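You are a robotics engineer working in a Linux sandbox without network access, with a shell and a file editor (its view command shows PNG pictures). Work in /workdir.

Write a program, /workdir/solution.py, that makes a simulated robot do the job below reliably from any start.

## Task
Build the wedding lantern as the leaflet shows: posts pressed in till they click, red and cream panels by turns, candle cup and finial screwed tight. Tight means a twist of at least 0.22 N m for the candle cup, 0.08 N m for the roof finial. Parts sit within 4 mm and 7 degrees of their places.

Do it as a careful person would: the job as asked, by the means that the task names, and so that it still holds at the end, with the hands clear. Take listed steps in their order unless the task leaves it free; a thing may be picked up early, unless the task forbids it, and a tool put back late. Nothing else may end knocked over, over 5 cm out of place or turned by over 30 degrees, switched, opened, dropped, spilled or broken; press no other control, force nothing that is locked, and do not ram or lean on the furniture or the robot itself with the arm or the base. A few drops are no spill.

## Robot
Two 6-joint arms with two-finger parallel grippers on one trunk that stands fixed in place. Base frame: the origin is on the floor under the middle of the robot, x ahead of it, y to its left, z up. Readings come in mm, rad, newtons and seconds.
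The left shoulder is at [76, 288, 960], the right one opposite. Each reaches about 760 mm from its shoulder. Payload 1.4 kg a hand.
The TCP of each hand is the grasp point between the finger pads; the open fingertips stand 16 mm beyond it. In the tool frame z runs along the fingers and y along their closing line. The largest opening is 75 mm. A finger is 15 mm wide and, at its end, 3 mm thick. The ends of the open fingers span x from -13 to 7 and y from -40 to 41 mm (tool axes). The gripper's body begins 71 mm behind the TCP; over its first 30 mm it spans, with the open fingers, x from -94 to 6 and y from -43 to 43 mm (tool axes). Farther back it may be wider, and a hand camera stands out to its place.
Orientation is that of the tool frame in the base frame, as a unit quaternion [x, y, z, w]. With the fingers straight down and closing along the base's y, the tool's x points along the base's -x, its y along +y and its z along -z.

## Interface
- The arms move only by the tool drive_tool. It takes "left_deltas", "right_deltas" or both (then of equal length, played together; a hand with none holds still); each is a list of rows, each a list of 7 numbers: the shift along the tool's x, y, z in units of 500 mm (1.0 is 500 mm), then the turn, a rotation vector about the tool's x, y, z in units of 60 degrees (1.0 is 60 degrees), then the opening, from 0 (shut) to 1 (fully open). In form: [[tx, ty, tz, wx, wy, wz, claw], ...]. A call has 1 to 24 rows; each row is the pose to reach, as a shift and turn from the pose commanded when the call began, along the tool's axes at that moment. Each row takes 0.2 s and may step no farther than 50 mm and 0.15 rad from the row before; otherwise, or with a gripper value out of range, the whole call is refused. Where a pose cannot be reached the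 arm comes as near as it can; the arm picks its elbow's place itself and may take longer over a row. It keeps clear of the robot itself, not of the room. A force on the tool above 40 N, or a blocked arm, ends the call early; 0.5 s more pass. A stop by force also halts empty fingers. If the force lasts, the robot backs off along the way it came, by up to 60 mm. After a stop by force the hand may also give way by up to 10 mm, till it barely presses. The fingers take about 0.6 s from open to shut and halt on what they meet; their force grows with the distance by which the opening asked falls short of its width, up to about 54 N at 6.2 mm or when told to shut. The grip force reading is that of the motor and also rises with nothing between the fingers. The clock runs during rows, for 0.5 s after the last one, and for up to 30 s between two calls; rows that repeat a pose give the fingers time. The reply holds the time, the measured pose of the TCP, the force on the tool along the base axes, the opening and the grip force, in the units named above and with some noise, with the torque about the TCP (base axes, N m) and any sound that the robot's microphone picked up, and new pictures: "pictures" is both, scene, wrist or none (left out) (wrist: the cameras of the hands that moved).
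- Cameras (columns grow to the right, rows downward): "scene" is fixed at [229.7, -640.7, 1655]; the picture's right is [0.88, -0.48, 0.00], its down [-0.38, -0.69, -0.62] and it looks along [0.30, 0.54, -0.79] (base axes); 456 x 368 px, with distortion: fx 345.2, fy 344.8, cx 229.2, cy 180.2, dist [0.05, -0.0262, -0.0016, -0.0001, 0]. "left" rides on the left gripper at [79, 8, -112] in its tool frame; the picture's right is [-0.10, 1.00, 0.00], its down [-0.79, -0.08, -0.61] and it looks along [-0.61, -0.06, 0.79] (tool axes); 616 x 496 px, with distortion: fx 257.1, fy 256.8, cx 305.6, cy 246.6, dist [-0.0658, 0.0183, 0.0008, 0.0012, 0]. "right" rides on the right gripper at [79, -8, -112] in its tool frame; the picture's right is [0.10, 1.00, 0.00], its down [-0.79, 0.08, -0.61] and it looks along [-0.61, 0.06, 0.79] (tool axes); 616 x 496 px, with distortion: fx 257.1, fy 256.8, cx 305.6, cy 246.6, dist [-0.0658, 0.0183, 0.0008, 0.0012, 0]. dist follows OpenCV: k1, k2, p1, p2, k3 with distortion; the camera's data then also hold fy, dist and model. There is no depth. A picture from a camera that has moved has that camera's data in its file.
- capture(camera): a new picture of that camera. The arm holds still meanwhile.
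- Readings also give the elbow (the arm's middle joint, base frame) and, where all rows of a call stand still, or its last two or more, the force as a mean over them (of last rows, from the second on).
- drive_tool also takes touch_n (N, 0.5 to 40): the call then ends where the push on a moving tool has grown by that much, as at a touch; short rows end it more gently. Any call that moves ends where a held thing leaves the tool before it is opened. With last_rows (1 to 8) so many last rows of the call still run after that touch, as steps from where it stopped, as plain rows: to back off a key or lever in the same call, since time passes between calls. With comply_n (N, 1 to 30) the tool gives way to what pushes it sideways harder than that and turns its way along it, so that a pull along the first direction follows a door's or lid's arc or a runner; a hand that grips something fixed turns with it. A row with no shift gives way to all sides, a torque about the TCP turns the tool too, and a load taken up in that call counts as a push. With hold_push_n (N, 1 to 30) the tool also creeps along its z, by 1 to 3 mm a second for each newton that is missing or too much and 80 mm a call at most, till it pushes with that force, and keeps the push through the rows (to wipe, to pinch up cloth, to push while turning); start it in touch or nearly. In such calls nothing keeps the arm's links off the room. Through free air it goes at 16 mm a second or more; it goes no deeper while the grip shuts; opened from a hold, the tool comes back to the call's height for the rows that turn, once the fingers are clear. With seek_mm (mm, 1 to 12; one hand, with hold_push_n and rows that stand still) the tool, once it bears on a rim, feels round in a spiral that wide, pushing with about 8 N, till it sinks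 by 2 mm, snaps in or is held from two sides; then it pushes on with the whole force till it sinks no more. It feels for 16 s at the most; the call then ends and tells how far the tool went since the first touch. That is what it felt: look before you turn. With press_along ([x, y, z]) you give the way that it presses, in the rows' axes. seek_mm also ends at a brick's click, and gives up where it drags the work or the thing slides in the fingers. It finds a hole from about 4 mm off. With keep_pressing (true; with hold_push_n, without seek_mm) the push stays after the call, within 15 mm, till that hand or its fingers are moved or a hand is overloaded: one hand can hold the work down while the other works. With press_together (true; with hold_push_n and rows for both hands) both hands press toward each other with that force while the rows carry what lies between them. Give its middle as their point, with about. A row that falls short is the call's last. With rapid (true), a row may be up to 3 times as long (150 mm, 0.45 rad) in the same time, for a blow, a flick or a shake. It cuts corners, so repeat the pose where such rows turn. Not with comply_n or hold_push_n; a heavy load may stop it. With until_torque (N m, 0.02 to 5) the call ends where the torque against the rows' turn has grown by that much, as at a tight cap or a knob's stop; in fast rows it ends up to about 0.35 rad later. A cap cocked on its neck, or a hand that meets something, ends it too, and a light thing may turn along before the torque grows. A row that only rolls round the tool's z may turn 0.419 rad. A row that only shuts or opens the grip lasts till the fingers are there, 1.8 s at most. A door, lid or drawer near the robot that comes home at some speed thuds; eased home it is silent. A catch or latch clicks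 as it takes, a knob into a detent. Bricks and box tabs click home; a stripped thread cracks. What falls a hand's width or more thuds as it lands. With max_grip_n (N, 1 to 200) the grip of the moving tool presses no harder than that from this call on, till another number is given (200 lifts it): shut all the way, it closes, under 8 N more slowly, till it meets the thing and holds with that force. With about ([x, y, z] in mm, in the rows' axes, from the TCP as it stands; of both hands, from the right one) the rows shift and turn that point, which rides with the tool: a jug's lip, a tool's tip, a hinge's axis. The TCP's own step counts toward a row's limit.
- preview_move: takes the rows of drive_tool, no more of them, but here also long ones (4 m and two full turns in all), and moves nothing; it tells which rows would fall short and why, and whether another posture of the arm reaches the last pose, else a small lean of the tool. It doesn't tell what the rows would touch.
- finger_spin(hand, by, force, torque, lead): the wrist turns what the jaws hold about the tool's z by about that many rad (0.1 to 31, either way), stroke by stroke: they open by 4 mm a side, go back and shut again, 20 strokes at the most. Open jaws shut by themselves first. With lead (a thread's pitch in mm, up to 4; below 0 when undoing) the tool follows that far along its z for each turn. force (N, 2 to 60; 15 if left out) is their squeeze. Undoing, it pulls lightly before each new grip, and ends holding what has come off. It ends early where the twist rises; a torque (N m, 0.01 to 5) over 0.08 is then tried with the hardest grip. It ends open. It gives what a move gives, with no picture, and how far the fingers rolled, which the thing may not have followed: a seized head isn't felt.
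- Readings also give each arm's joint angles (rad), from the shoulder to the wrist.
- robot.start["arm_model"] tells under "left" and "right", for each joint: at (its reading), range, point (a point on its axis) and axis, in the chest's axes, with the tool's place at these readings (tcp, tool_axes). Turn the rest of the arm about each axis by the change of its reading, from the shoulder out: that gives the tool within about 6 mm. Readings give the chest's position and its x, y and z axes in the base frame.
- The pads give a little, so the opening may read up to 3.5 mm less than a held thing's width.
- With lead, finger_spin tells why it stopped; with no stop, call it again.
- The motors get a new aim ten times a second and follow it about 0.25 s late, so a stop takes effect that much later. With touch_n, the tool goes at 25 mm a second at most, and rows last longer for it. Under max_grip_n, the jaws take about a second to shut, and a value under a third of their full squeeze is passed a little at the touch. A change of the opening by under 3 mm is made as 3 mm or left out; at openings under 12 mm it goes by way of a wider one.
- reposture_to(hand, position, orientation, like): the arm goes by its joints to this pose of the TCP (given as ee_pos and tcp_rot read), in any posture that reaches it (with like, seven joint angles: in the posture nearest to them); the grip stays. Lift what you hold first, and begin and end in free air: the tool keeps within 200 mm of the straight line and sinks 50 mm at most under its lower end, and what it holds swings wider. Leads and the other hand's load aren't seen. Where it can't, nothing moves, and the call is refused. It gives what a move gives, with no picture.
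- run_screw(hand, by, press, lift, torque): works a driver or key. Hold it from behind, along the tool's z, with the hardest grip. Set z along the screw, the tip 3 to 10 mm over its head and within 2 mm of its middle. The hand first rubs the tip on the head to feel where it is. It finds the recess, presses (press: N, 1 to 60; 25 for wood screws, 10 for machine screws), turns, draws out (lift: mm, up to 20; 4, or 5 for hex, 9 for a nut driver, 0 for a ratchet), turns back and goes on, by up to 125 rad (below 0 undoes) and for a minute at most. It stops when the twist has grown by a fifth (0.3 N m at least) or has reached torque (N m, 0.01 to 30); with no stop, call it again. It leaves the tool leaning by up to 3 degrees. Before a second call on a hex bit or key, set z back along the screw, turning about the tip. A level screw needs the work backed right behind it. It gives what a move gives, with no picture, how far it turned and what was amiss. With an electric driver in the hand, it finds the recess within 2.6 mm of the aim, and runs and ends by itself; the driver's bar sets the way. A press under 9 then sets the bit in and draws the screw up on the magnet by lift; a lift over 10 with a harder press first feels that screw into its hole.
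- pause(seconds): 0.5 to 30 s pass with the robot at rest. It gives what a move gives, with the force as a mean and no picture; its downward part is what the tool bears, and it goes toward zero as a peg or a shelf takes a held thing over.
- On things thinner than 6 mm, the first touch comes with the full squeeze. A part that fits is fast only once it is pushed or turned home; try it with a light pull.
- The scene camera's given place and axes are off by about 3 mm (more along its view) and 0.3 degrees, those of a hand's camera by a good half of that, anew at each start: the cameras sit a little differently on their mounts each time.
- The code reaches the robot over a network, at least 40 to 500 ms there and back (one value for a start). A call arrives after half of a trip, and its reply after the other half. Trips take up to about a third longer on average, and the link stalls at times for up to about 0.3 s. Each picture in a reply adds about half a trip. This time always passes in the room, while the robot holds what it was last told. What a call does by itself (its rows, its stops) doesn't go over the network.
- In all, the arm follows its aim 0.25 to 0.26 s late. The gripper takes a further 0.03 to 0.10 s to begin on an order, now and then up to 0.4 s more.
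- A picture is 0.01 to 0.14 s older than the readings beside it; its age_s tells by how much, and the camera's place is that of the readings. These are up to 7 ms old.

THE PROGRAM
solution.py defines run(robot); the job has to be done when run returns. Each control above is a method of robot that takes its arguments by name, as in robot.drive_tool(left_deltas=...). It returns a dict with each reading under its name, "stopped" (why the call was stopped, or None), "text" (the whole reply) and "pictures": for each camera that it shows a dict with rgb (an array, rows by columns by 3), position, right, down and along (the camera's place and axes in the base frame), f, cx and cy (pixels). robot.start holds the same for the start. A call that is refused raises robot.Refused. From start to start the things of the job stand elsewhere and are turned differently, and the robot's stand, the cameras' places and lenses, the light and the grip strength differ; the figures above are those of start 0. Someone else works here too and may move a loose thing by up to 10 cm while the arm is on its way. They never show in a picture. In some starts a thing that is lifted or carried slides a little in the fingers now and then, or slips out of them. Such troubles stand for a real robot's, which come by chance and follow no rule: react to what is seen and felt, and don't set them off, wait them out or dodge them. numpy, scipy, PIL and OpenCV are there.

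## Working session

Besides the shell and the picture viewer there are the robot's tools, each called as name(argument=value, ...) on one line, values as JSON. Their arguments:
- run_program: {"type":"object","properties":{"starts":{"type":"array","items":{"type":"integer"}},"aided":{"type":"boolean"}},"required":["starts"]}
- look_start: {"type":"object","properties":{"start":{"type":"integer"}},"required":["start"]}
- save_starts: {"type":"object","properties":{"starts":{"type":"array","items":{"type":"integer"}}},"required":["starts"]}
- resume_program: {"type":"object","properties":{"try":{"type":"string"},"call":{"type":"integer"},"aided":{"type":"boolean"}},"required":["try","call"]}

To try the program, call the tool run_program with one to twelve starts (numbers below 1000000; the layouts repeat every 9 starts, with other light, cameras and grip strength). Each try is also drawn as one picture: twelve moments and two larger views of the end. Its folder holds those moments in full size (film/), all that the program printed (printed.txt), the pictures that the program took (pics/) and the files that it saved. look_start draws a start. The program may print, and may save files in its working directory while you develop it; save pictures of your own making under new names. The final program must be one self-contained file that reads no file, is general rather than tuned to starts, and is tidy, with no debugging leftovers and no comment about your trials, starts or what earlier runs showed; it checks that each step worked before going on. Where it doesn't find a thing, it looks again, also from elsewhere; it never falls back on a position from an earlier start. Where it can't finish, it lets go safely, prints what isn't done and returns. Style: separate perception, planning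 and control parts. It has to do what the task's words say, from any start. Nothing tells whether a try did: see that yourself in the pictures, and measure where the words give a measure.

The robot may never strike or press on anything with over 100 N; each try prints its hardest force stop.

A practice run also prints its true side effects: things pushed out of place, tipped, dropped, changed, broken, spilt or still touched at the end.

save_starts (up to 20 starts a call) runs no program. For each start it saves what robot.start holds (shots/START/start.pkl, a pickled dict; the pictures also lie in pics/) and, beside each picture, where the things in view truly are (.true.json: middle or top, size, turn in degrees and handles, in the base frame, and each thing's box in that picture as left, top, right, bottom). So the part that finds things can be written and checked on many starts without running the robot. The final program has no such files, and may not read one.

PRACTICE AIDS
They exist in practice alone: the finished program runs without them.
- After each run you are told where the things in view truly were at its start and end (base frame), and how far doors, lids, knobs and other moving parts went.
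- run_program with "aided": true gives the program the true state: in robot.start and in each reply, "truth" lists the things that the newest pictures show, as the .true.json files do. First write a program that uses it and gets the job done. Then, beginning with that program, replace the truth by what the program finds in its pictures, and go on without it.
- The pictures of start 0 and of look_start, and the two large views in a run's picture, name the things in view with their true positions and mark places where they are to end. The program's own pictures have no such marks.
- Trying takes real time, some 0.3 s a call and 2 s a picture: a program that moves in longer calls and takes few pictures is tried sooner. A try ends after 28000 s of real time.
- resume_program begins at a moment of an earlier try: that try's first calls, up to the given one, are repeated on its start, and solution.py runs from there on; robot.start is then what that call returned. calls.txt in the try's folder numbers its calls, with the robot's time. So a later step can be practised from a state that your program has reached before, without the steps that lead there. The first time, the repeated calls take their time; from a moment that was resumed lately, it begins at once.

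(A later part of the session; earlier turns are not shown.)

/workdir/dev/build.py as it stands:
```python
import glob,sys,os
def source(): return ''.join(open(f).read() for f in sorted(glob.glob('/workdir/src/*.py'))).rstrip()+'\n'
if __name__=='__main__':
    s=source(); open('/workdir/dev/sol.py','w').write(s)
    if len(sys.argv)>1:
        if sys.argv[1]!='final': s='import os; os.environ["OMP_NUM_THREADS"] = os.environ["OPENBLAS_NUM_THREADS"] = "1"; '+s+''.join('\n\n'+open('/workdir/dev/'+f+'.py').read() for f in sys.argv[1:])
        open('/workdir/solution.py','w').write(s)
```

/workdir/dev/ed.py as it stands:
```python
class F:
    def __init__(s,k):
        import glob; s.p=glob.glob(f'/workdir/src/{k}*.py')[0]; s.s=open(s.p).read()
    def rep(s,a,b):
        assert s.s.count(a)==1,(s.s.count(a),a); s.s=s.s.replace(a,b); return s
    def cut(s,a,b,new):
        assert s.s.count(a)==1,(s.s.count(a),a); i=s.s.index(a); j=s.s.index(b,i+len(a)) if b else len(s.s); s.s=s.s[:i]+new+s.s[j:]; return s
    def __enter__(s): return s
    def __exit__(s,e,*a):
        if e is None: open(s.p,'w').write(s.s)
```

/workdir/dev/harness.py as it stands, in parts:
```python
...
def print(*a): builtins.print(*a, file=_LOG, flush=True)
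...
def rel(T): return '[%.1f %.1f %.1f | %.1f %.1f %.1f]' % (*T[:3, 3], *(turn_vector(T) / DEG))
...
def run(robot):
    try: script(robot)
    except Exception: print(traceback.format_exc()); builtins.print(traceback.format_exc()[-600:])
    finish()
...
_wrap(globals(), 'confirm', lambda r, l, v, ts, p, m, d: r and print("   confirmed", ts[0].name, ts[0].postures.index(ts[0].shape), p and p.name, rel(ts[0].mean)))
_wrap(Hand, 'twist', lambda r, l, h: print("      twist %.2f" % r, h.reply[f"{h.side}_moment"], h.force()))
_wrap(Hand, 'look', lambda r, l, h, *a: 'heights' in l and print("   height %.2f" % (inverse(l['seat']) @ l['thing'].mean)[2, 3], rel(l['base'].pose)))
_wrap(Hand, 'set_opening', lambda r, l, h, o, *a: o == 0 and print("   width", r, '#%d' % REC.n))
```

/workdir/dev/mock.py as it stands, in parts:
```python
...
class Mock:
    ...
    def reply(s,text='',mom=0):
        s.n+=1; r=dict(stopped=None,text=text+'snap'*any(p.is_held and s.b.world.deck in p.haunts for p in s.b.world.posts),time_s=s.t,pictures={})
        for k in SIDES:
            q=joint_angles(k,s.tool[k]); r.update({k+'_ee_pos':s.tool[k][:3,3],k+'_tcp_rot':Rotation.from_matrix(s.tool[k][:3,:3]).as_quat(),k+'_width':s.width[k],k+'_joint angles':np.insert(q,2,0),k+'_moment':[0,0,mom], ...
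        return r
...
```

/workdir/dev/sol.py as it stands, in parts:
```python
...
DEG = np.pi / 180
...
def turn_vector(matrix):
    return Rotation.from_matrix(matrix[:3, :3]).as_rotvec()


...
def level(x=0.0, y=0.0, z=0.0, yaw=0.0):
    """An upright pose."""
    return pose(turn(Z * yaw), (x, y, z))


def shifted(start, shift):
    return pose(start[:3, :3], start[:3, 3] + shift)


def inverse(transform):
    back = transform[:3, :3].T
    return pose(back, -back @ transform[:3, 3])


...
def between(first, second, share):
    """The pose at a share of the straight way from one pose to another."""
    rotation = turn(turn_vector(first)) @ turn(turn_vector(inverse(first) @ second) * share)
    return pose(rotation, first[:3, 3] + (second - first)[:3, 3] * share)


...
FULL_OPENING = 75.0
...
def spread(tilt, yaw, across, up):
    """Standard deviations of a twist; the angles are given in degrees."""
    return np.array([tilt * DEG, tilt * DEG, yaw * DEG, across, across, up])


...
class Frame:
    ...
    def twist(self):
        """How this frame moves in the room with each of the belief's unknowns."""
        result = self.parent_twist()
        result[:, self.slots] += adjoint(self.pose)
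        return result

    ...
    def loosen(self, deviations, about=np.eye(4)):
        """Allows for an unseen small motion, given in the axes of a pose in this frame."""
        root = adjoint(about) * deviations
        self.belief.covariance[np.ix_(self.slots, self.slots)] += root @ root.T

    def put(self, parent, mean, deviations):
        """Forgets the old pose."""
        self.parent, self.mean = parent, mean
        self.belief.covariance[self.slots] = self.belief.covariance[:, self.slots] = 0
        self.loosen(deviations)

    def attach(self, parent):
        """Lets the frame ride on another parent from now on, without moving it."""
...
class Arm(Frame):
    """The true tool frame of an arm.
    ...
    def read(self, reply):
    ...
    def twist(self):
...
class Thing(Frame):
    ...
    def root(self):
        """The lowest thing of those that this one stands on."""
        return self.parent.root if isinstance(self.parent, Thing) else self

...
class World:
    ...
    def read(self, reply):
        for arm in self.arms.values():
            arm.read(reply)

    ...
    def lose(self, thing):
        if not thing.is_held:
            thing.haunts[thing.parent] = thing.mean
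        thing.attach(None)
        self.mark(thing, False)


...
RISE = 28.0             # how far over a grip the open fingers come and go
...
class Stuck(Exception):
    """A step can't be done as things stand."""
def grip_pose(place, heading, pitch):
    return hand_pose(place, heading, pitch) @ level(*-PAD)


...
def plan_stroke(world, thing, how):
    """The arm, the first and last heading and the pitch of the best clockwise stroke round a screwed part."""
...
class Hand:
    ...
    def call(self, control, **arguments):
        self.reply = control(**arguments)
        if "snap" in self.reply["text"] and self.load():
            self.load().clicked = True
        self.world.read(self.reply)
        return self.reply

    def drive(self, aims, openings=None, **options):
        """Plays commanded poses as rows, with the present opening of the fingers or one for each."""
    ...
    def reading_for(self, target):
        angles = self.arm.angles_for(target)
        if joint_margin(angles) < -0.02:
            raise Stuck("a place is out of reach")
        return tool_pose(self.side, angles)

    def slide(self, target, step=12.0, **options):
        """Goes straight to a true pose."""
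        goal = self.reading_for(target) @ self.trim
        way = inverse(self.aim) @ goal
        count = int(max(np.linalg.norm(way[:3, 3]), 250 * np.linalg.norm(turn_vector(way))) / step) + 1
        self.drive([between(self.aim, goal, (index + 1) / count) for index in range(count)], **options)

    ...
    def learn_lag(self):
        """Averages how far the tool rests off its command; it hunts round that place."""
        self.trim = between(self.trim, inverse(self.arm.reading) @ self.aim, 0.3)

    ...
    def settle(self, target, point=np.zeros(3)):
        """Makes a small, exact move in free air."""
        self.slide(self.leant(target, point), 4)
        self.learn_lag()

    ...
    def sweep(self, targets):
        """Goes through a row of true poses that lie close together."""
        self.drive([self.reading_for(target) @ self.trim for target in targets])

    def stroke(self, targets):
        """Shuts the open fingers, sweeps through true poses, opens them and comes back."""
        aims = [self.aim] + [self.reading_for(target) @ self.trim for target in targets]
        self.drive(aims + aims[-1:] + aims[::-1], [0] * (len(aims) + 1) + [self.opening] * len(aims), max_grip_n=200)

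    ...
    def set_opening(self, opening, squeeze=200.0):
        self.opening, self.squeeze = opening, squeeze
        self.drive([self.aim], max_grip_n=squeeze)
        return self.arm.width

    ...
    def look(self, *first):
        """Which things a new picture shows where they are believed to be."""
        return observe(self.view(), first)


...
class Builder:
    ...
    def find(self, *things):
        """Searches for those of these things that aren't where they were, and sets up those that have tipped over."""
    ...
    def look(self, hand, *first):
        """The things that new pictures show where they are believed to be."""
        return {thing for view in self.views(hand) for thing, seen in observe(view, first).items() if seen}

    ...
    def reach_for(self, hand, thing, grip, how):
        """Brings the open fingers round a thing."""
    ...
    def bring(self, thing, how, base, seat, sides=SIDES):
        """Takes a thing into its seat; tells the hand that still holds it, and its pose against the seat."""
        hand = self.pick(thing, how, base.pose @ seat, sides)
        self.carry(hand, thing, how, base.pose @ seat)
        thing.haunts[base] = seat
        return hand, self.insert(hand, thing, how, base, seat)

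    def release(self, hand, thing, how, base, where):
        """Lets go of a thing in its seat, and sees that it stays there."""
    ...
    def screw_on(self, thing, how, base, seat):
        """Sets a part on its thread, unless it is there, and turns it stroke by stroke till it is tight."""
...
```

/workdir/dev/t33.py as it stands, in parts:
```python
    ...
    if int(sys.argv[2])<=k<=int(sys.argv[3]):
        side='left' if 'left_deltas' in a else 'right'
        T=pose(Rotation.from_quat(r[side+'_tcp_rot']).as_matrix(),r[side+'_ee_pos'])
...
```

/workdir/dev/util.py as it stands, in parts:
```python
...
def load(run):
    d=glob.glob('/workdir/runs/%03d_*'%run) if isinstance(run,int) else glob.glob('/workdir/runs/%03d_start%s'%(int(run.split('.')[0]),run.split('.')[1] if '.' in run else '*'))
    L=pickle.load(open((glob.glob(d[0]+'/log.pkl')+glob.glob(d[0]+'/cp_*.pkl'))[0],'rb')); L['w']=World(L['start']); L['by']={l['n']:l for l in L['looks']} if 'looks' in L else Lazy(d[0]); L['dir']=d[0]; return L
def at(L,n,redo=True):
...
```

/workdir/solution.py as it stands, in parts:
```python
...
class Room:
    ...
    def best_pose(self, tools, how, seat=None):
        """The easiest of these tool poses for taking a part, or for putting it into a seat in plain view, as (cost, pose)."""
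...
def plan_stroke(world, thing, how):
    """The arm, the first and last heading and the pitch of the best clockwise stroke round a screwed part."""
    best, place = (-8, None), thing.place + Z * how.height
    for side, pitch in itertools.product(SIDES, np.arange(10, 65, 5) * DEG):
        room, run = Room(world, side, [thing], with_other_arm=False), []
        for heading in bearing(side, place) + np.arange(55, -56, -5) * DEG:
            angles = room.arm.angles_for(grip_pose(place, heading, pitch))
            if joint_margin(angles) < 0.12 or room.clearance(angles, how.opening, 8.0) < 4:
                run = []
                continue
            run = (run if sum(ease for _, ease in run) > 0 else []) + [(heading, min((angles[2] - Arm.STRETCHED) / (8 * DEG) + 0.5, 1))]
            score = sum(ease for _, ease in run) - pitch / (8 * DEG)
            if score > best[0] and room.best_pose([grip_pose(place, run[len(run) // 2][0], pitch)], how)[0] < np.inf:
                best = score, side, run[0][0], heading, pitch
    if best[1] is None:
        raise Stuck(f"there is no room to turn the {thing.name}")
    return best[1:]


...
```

View /workdir/view/a.png

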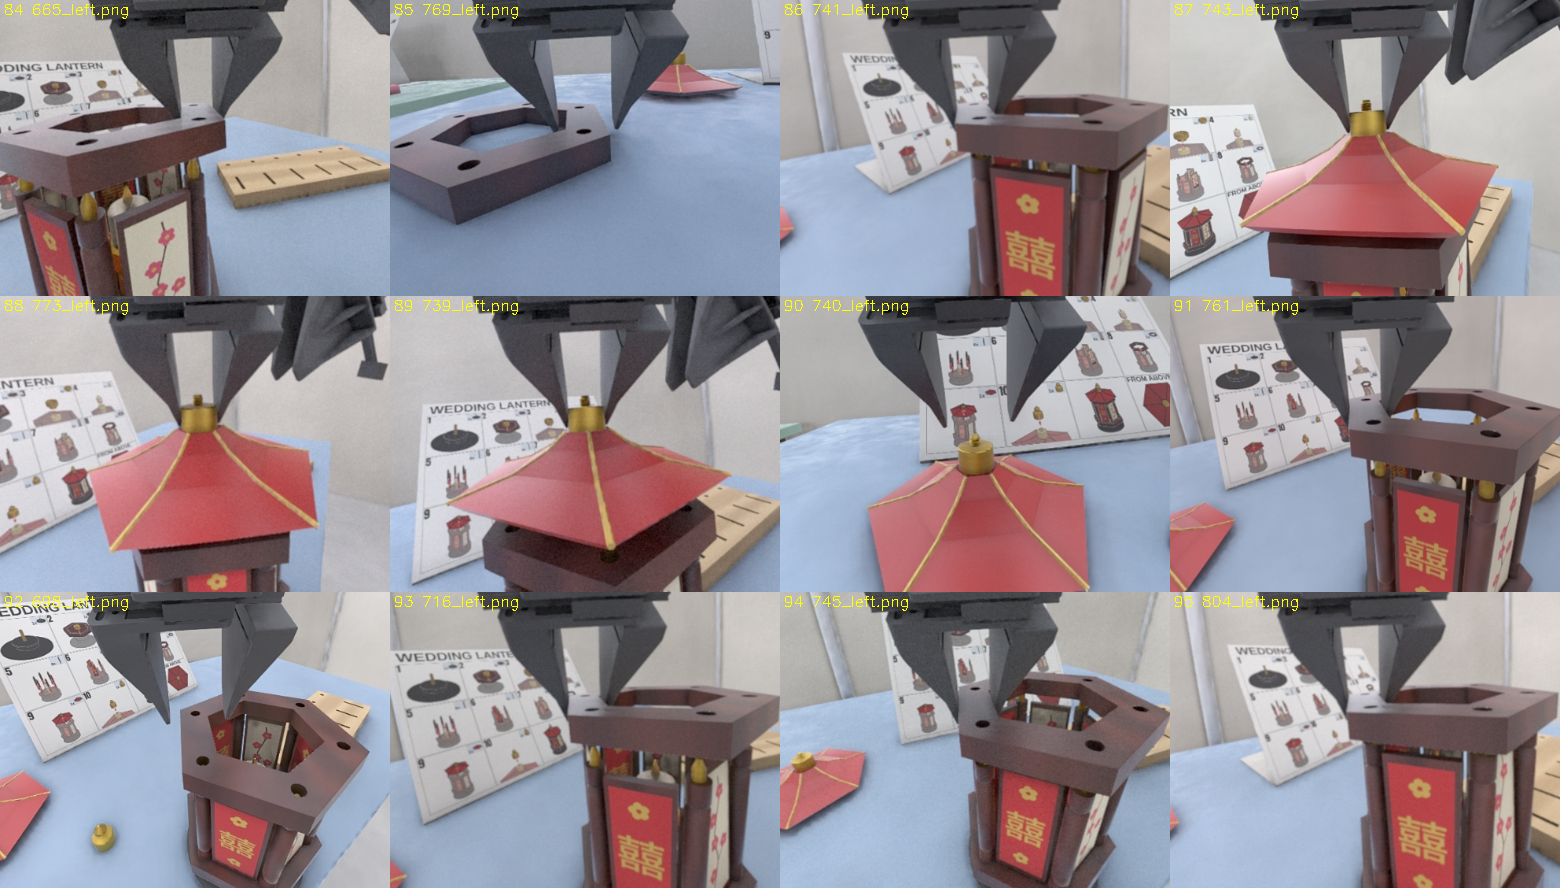

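```bash
cd /workdir; sed -n '722,790p' runs/034_start84/calls.txt | awk '{printf "%s:%s%s ", $1,$2,($4=="reposture_to"?"R":"")}'; ls runs/034_start87/pics | grep png | tail -62 | head -30 | tr '\n' ' '; python3 - <<'EOF'
import cv2,glob,numpy as np
ims=[]
fs=sorted(glob.glob(f'runs/034_start84/pics/*_right.png'))
for f in [fs[-22]]+fs[-17:]:
    im=cv2.imread(f)[::-1,::-1]; im=(255*(im/255.)**.8).astype(np.uint8); c=cv2.resize(im[170:430,200:420],(260,307),interpolation=cv2.INTER_CUBIC); cv2.putText(c,f.split('/')[-1],(3,14),0,.5,(0,255,255),1); ims.append(c)
cv2.imwrite('view/a.png',np.vstack([np.hstack(ims[i:i+6]) for i in range(0,18,6)]))
EOF
```

```text
722:1255.4 723:1256.6 724:1262.4 725:1264.4 726:1270.2 727:1272.3 728:1273.1 729:1274.3 730:1280.3 731:1282.2 732:1288.0 733:1290.0 734:1290.8 735:1292.0 736:1297.8 737:1299.8 738:1305.6 739:1307.6 740:1308.3 741:1309.5 742:1312.3 743:1313.4R 744:1315.7 745:1316.4 746:1317.5 747:1319.2 748:1320.0 749:1321.6 750:1322.4 751:1323.5 752:1325.7 753:1328.9 754:1330.1R 755:1332.5 756:1333.3 757:1335.0 758:1335.7 759:1336.9 760:1339.1 761:1344.9 762:1346.9 763:1352.7 764:1354.7 765:1355.5 766:1356.6 767:1359.5 768:1360.7R 769:1363.4 770:1364.2 771:1365.8 772:1366.6 773:1367.8 774:1370.0 775:1375.8 776:1377.8 777:1383.6 778:1385.6 779:1386.4 780:1388.0 781:1389.0 782:1389.7 783:1390.7 784:1392.9 785:1394.3 786:1395.1 787:1396.3 788:1400.4 711_right.png 713_left.png 714_right.png 716_left.png 717_right.png 719_left.png 720_right.png 723_left.png 724_right.png 728_left.png 730_left.png 738_left.png 739_right.png 740_left.png 741_right.png 743_left.png 744_right.png 746_left.png 747_right.png 749_left.png 750_right.png 752_left.png 753_right.png 755_left.png 756_right.png 759_left.png 760_right.png 765_right.png 767_right.png 774_right.png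 
```

View /workdir/view/a.png

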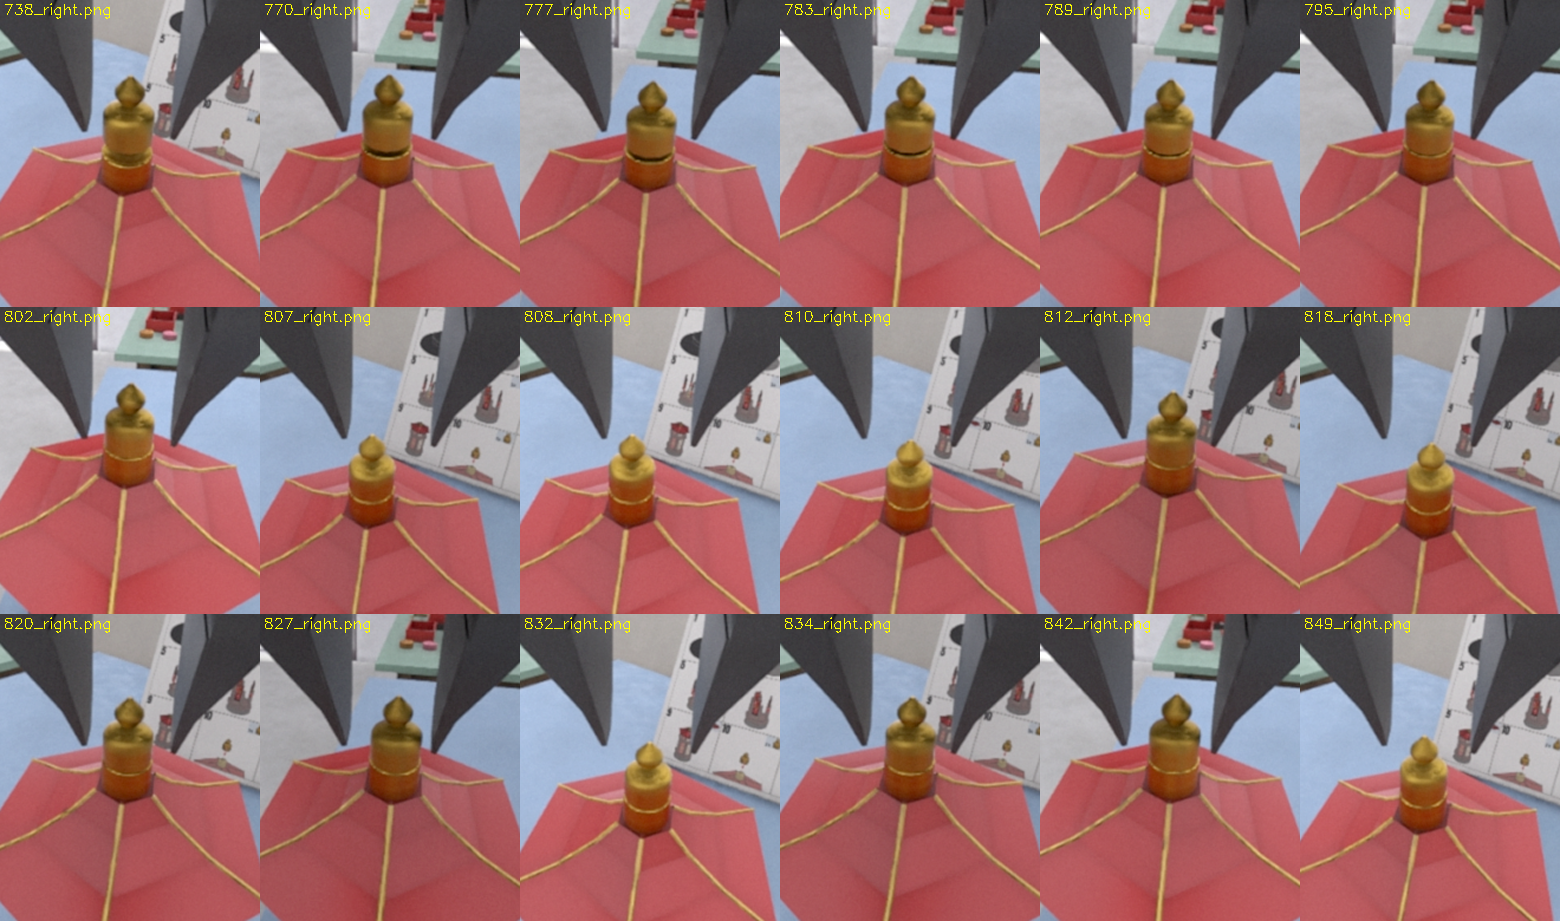

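```bash
cd /workdir/runs; python3 - <<'EOF'
import glob,re,numpy as np
for step,nxt in (('STEP the finial','STEP end'),('STEP the candle cup','STEP the candle\n')):
  print(step)
  free=[]
  for f in sorted(glob.glob('03[02]_*/log.txt')+glob.glob('028_*/log.txt')):
    s=open(f).read()
    if step not in s: continue
    s=s[s.index(step):]; s=s[:s.find(nxt)]
    h=re.findall(r'height (-?[\d.]+)',s); tw=[float(x) for x in re.findall(r'twist (-?[\d.]+)',s)]; free+=tw[:-3]
    if 'finial' in step: print(f[:11],len(h),' '.join('%.1f'%float(x) for x in h),'| max free %.2f'%max(tw[:-3]+[0]),tw[-2:],'missed',len(re.findall('finial False',s)))
    else: print(h[-1:],end='')
  print(np.percentile(free,[1,50,90,99,100]))
EOF
```

```text
STEP the finial
028_start40 12 7.5 7.0 6.4 5.8 5.3 4.5 3.7 2.8 2.3 1.9 1.5 0.1 | max free 0.17 [0.24, 0.33] missed 0
028_start42 13 7.5 7.0 6.3 5.5 4.9 4.0 3.3 2.8 2.5 2.1 1.9 1.4 -0.0 | max free 0.20 [0.25, 0.3] missed 0
028_start44 13 7.5 6.6 6.3 5.6 4.5 3.8 3.1 2.7 2.4 2.2 2.1 1.8 -0.0 | max free 0.15 [0.2, 0.53] missed 0
028_start45 13 7.5 7.0 6.3 5.5 4.9 4.1 3.4 2.9 2.5 2.2 1.9 1.5 0.1 | max free 0.13 [0.16, 0.35] missed 0
028_start46 13 7.3 6.6 6.0 5.3 4.7 4.2 3.4 2.9 2.5 2.1 1.8 1.4 0.0 | max free 0.14 [0.18, 0.31] missed 0
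028_start47 13 7.2 6.5 5.8 5.1 4.4 3.6 3.0 2.6 2.3 1.9 1.4 1.0 0.0 | max free 0.12 [0.16, 0.33] missed 0
028_start48 12 7.7 7.2 6.4 5.7 5.0 4.6 3.7 3.0 2.5 2.0 1.6 0.0 | max free 0.17 [0.22, 0.35] missed 0
028_start49 13 7.4 6.9 6.1 5.4 4.7 4.1 3.4 2.9 2.5 2.3 2.0 1.5 -0.0 | max free 0.16 [0.18, 0.26] missed 0
028_start55 13 7.2 6.8 6.3 5.7 4.9 4.2 3.4 2.8 2.3 2.1 1.9 1.6 -0.0 | max free 0.19 [0.24, 0.34] missed 0
030_start50 13 7.0 6.7 6.7 5.7 4.7 3.8 3.0 2.6 2.3 2.0 1.7 1.0 0.0 | max free 0.20 [0.21, 0.25] missed 0
030_start51 13 7.6 7.0 6.2 5.5 4.8 4.0 3.1 2.6 2.2 1.9 1.6 1.4 0.1 | max free 0.15 [0.22, 0.27] missed 0
030_start52 13 7.2 6.5 5.8 5.0 4.4 3.7 3.0 2.6 2.3 1.9 1.4 1.2 -0.0 | max free 0.12 [0.19, 0.28] missed 0
030_start53 13 7.3 6.3 5.7 5.2 4.6 3.9 3.3 2.8 2.3 2.0 1.7 1.5 -0.0 | max free 0.18 [0.22, 0.27] missed 0
030_start54 13 7.1 6.4 5.7 5.0 4.2 3.7 3.0 2.6 2.2 1.9 1.8 1.0 -0.0 | max free 0.18 [0.22, 0.28] missed 0
030_start56 13 7.0 6.3 5.7 4.8 4.1 3.5 2.9 2.4 2.1 1.8 1.5 1.0 -0.0 | max free 0.20 [0.22, 0.41] missed 0
030_start58 13 7.1 6.5 5.9 5.2 4.4 3.9 3.2 2.5 2.2 1.9 1.6 1.1 -0.0 | max free 0.15 [0.17, 0.27] missed 0
030_start59 13 7.0 6.3 5.8 5.1 4.4 3.6 2.9 2.5 2.1 1.9 1.5 1.0 -0.0 | max free 0.15 [0.24, 0.32] missed 0
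030_start60 13 7.2 6.5 5.8 5.0 4.2 3.6 2.9 2.5 2.2 2.0 1.7 1.1 0.0 | max free 0.16 [0.19, 0.35] missed 0
030_start61 13 7.3 6.8 6.1 5.4 4.6 3.9 3.1 2.7 2.3 2.1 1.8 1.6 0.0 | max free 0.17 [0.19, 0.28] missed 0
030_start62 13 7.2 6.6 5.9 5.3 4.8 3.8 3.1 2.6 2.2 2.0 1.7 1.5 -0.0 | max free 0.16 [0.2, 0.34] missed 0
032_start65 12 7.3 6.6 6.2 6.1 5.2 4.5 3.8 3.0 2.5 1.9 1.4 0.1 | max free 0.16 [0.24, 0.4] missed 0
032_start71 13 7.0 6.2 5.7 5.1 4.3 3.8 3.1 2.6 2.2 2.1 1.8 1.2 -0.0 | max free 0.21 [0.19, 0.25] missed 0
032_start72 13 7.0 6.4 5.8 5.0 4.3 3.5 3.0 2.5 2.2 2.0 1.8 1.4 0.0 | max free 0.16 [0.17, 0.35] missed 0
032_start75 13 7.5 6.8 6.2 5.5 4.9 4.3 3.4 2.8 2.4 2.0 1.8 1.3 0.0 | max free 0.15 [0.2, 0.3] missed 0
032_start76 13 7.5 6.9 6.3 5.4 4.8 4.1 3.4 3.1 2.5 2.1 1.8 1.4 0.1 | max free 0.17 [0.19, 0.36] missed 0
032_start77 13 7.2 6.8 5.9 5.1 4.5 3.8 3.0 2.7 2.4 2.0 1.8 1.3 0.0 | max free 0.15 [0.18, 0.39] missed 0
032_start78 14 7.1 6.4 5.7 5.0 4.3 3.7 3.0 2.7 2.4 2.1 1.8 1.3 0.8 0.0 | max free 0.15 [0.17, 0.45] missed 0
032_start79 13 7.4 6.8 6.1 5.3 4.5 3.8 3.1 2.5 2.1 1.7 1.4 1.0 0.0 | max free 0.16 [0.19, 0.51] missed 0
032_start80 11 7.2 6.6 5.6 5.2 5.0 4.3 3.7 3.5 2.5 1.9 0.1 | max free 0.18 [0.17, 0.26] missed 0
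032_start83 13 6.8 6.5 5.8 5.2 4.5 3.7 3.1 2.7 2.3 2.1 1.9 1.6 0.0 | max free 0.17 [0.21, 0.33] missed 1
[0.02 0.07 0.1  0.16 0.21]
STEP the candle cup
['-0.03']['-0.05']['0.07']['0.06']['0.06']['0.00']['0.02']['-0.02']['0.02']['-0.03']['0.09']['0.04']['0.15']['-0.01']['0.02']['0.11']['0.14']['0.05'][]['-0.03']['0.03']['0.05']['0.06']['0.11']['0.07']['0.08']['0.12']['-0.05']['0.04']['0.11']['0.13']['0.05']['0.10']['0.07']['0.07']['0.05'][-0.0096  0.07    0.12    0.32    0.4   ]
```

```bash
cd /workdir/dev; cat > t50.py <<'EOF'
from util import *
import re
R={'cup':[],'finial':[]}; T={'cup':[],'finial':[]}
for d in sorted(glob.glob('../runs/030_*')+glob.glob('../runs/028_*')):
    s=open(d+'/log.txt').read(); L=pickle.load(open(d+'/log.pkl','rb')); cp={a:int(b) for a,b in re.findall(r'checkpoint (s\d+) call (\d+)',s)}
    for name,a,b,st in (('cup','s1','s2','STEP the candle cup'),('finial','s19','s20','STEP the finial')):
        if b not in cp: continue
        tot=0; wind=0
        for k,arg,r in L['calls'][cp[a]:cp[b]]:
            rows=arg.get('right_deltas') or arg.get('left_deltas')
            if not rows: continue
            side='right' if 'right_deltas' in arg else 'left'
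            if len(rows)>5 and rows[0][6]==0 and rows[-1][6]>0: tot+=max(np.linalg.norm(x[3:6]) for x in rows)*60
            if tot and len(rows)==1 and rows[0][6]==0 and 'max_grip_n' not in arg and 'pictures' not in arg: wind+=np.linalg.norm(rows[0][3:6])*60
        t=s[s.index(st):]; t=t[:t.index('   stroke')]; off=float(re.findall(r'offset \[\S+ \S+ (\S+)',t)[-1])
        R[name].append(((tot+wind)/360,wind/360,off))
for k,v in R.items(): print(k,len(v)); print(np.percentile(v,[0,10,50,90,100],axis=0).T)
EOF
OMP_NUM_THREADS=1 python3 t50.py
```

```text
cup 23
[[3.99 3.99 4.03 4.13 4.5 ]
 [0.35 0.46 0.67 0.89 0.93]
 [4.5  4.7  4.9  5.1  5.7 ]]
finial 20
[[5.97 5.98 6.   6.02 6.03]
 [0.79 0.8  1.11 1.16 1.41]
 [7.8  7.99 8.15 8.5  8.5 ]]
```

```bash
cd /workdir/dev; python3 - <<'EOF'
from ed import F
with F('e') as f:
    f.rep("    loose: float = 1.0          # how far over its seat it surely still turns freely\n","    lead: float = 0.0           # how far it sinks for each turn on its thread\n")
    f.rep("rest=6.8, torque=0.33","rest=6.8, lead=1.25, torque=0.33")
    f.rep("loose=2.5","lead=1.37")
    f.rep('''            run = (run if sum(ease for _, ease in run) > 0 else []) + [(heading, min((angles[2] - Arm.STRETCHED) / (8 * DEG) + 0.5, 1))]
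''','''            run = run if sum(ease for _, ease in run) > 0 else []
            run.append((heading, min((angles[2] - Arm.STRETCHED) / (8 * DEG) + 0.5, 1)))
''')
with F('f') as f:
    f.cut('    def stroke(','    def twist(','''    def stroke(self, targets, torque):
        """Shuts the open fingers, turns them through true poses and comes back open; tells whether it met a torque."""
        aims = [self.aim] + [self.reading_for(target) @ self.trim for target in targets]
        opening, self.opening = self.opening, 0
        self.drive(aims, max_grip_n=200)
        resisted, self.opening = self.twist() > torque + self.FRICTION, opening
        self.drive(aims[::-1])
        return resisted

    def wind(self, targets, torque):
        """Turns something clockwise pose by pose, and tells whether it came to resist with a torque."""
        for target in targets:
            self.sweep([target])
            if self.twist() > torque + self.FRICTION:
                return True
        return False

''')
    f.rep('''    """Moves one arm to true poses."""
''','''    """Moves one arm to true poses."""

    FRICTION = 0.08                         # the twist that the wrist shows when it turns freely, in N m
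''')
    f.cut('    def drive(','            self.call(self.robot.drive_tool','''    def drive(self, aims, **options):
        """Plays commanded poses as rows, with the present opening of the fingers."""
        rows, claw = [], float(np.clip(self.opening / FULL_OPENING, 0, 1))
        for aim in aims:
            last = rows[-1] if rows else self.aim
            step = inverse(last) @ aim
            count = int(max(np.linalg.norm(step[:3, 3]) / 45, np.linalg.norm(turn_vector(step)) / 0.14)) + 1
            rows += [between(last, aim, (index + 1) / count) for index in range(count)]
        for first in range(0, len(rows), 24):
            steps = [inverse(self.aim) @ row for row in rows[first:first + 24]]
            deltas = [[*map(float, step[:3, 3] / 500), *map(float, turn_vector(step) / (60 * DEG)), claw] for step in steps]
''')
with F('g') as f:
    f.cut('    def screw_on(','def run(robot)','''    def screw_on(self, thing, how, base, seat):
        """Sets a part on its thread with a short turn backward, unless it is there, and tightens it."""
        self.find(base, thing)
        if thing.parent is not base:
            hand, offset = self.bring(thing, how, base, seat)
            axis, pressed = (base.pose @ seat)[:3, 3], shifted(hand.arm.pose, -Z)
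            with contextlib.suppress(Stuck):
                hand.sweep([level(*axis, -angle) @ level(*-axis) @ pressed for angle in np.arange(5, 35, 5) * DEG])
            self.release(hand, thing, how, base, seat @ level(z=offset[2, 3]))
        hand = self.tighten(thing, how, seat)
        thing.put(base, seat, spread(0.2, 0, 0.2, 0.2))
        base.root.loosen(spread(0, 4, 3, 0))
        hand.slide(shifted(hand.arm.pose, Z * RISE), 8)
        if hand.look(base, thing).get(base) is False:
            self.world.lose(base.root)

    def tighten(self, thing, how, seat):
        """Turns a part in quick strokes while it is well over its seat, then slowly till it is tight; tells the hand."""
        side, first, last, pitch = plan_stroke(self.world, thing, how)
        hand, middle, fall = self.hands[side], (first + last) / 2, how.lead * (first - last) / (2 * np.pi)

        def grips(start, end, step=7.9 * DEG, sunk=0.0):
            headings = np.linspace(start, end, int(np.ceil(abs(end - start) / step)) + 1)
            return [grip_pose(thing.place + Z * (how.height - sunk), heading, pitch) for heading in headings]

        self.reach_for(hand, thing, inverse(thing.pose) @ grips(middle, middle)[0], how)
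        hand.sweep(grips(middle, first))
        start = left = (thing.mean - seat)[2, 3]
        for count in range(30):
            if left > 1.2:
                quick = (hand.stroke(grips(first, last, sunk=1.0)[1:], how.torque) for _ in range(1 + (left > 1.2 + fall)))
                for resisted in quick:
                    left = 0.0 if resisted else left - fall
                    if resisted:
                        break
            else:
                hand.set_opening(0)
                tight = hand.wind(grips(first, last, 5 * DEG, 1.0)[1:], how.torque)
                hand.set_opening(how.opening)
                if tight:
                    hand.slide(grips(middle, middle)[0], 30)
                    return hand
                hand.sweep(grips(last, first))
            thing.loosen(spread(0.1, 0, 0.1, 0.4))
            thing.root.loosen(spread(0, 2, 2.5, 0))
            hand.look(thing.parent, thing)
            hand.learn_lag()
            hand.settle(grips(first, first)[0])
            height = (thing.mean - seat)[2, 3]
            left = min(left, height)
            if count > 8 and start - height < 0.5:
                thing.attach(None)
                raise Stuck(f"the thread of the {thing.name} doesn't catch")
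        raise Stuck(f"the {thing.name} doesn't get tight")


''')
    f.rep('''                quick = (hand.stroke(grips(first, last, sunk=1.0)[1:], how.torque) for _ in range(1 + (left > 1.2 + fall)))
                for resisted in quick:
                    left = 0.0 if resisted else left - fall
                    if resisted:
                        break
''','''                resisted = hand.stroke(grips(first, last, sunk=1.0)[1:], how.torque)
                left = 0.0 if resisted else left - fall
                if count % 2 == 0 and left > 1.2:
                    continue
''')
    f.rep("for count in range(30):\n            if left","for count in range(int(how.depth / fall) + 12):\n            if left")
    f.rep("if count > 8 and start - height < 0.5:","if count * fall > 4 and start - height < 0.5:")
EOF
python3 build.py; grep -n "openings" z.py mock.py harness.py
```

```text
z.py:11:    def halt(f, h, aims, openings=None, **k):
z.py:12:        if len(aims) < 2: return f(h, aims, openings, **k)
z.py:13:        f(h, aims[:rng.integers(1, len(aims) + 1)], openings, **k)
```

```bash
cd /workdir/dev; export OMP_NUM_THREADS=1; cp ../solution.py ../solution_034.py.bak; sed -i 's/aims, openings=None, \*\*k/aims, **k/; s/, openings, \*\*k/, **k/' z.py; python3 - <<'EOF'
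from ed import F
with F('e') as f:
    f.rep('''            score = sum(ease for _, ease in run) - pitch / (8 * DEG)
            if score > best[0] and room.best_pose([grip_pose(place, run[len(run) // 2][0], pitch)], how)[0] < np.inf:
''','''            score, middle = sum(ease for _, ease in run) - pitch / (8 * DEG), run[len(run) // 2][0]
            if len(run) > 2 and score > best[0] and room.best_pose([grip_pose(place, middle, pitch)], how)[0] < np.inf:
''')
s=open('harness.py').read()
s=s.replace("""'heights' in l and print("   height %.2f" % (inverse(l['seat']) @ l['thing'].mean)[2, 3], rel(l['base'].pose))""","""'fall' in l and print("   height %.2f left %.2f" % ((inverse(l['seat']) @ l['thing'].mean)[2, 3], l['left']), rel(l['thing'].parent.pose))""")
s=s.replace('''print("      twist %.2f" % r,''','''print("      %stwist %.2f" % ('quick' * ('aims' in l), r),''')
open('harness.py','w').write(s)
EOF
python3 build.py harness x; python3 mock.py 2 | cut -c1-200
```

```text
2
  t 1306 calls 707 pics 191 cpu 33 least 0.09 21/9 45/57 265/50 31/59 54/56 19/63 32/48 29/52 34/40 32/51 37/51 39/56 49/31 49/51 58/50 49/73 54/38 59/59 43/66 43/58 259/53
```

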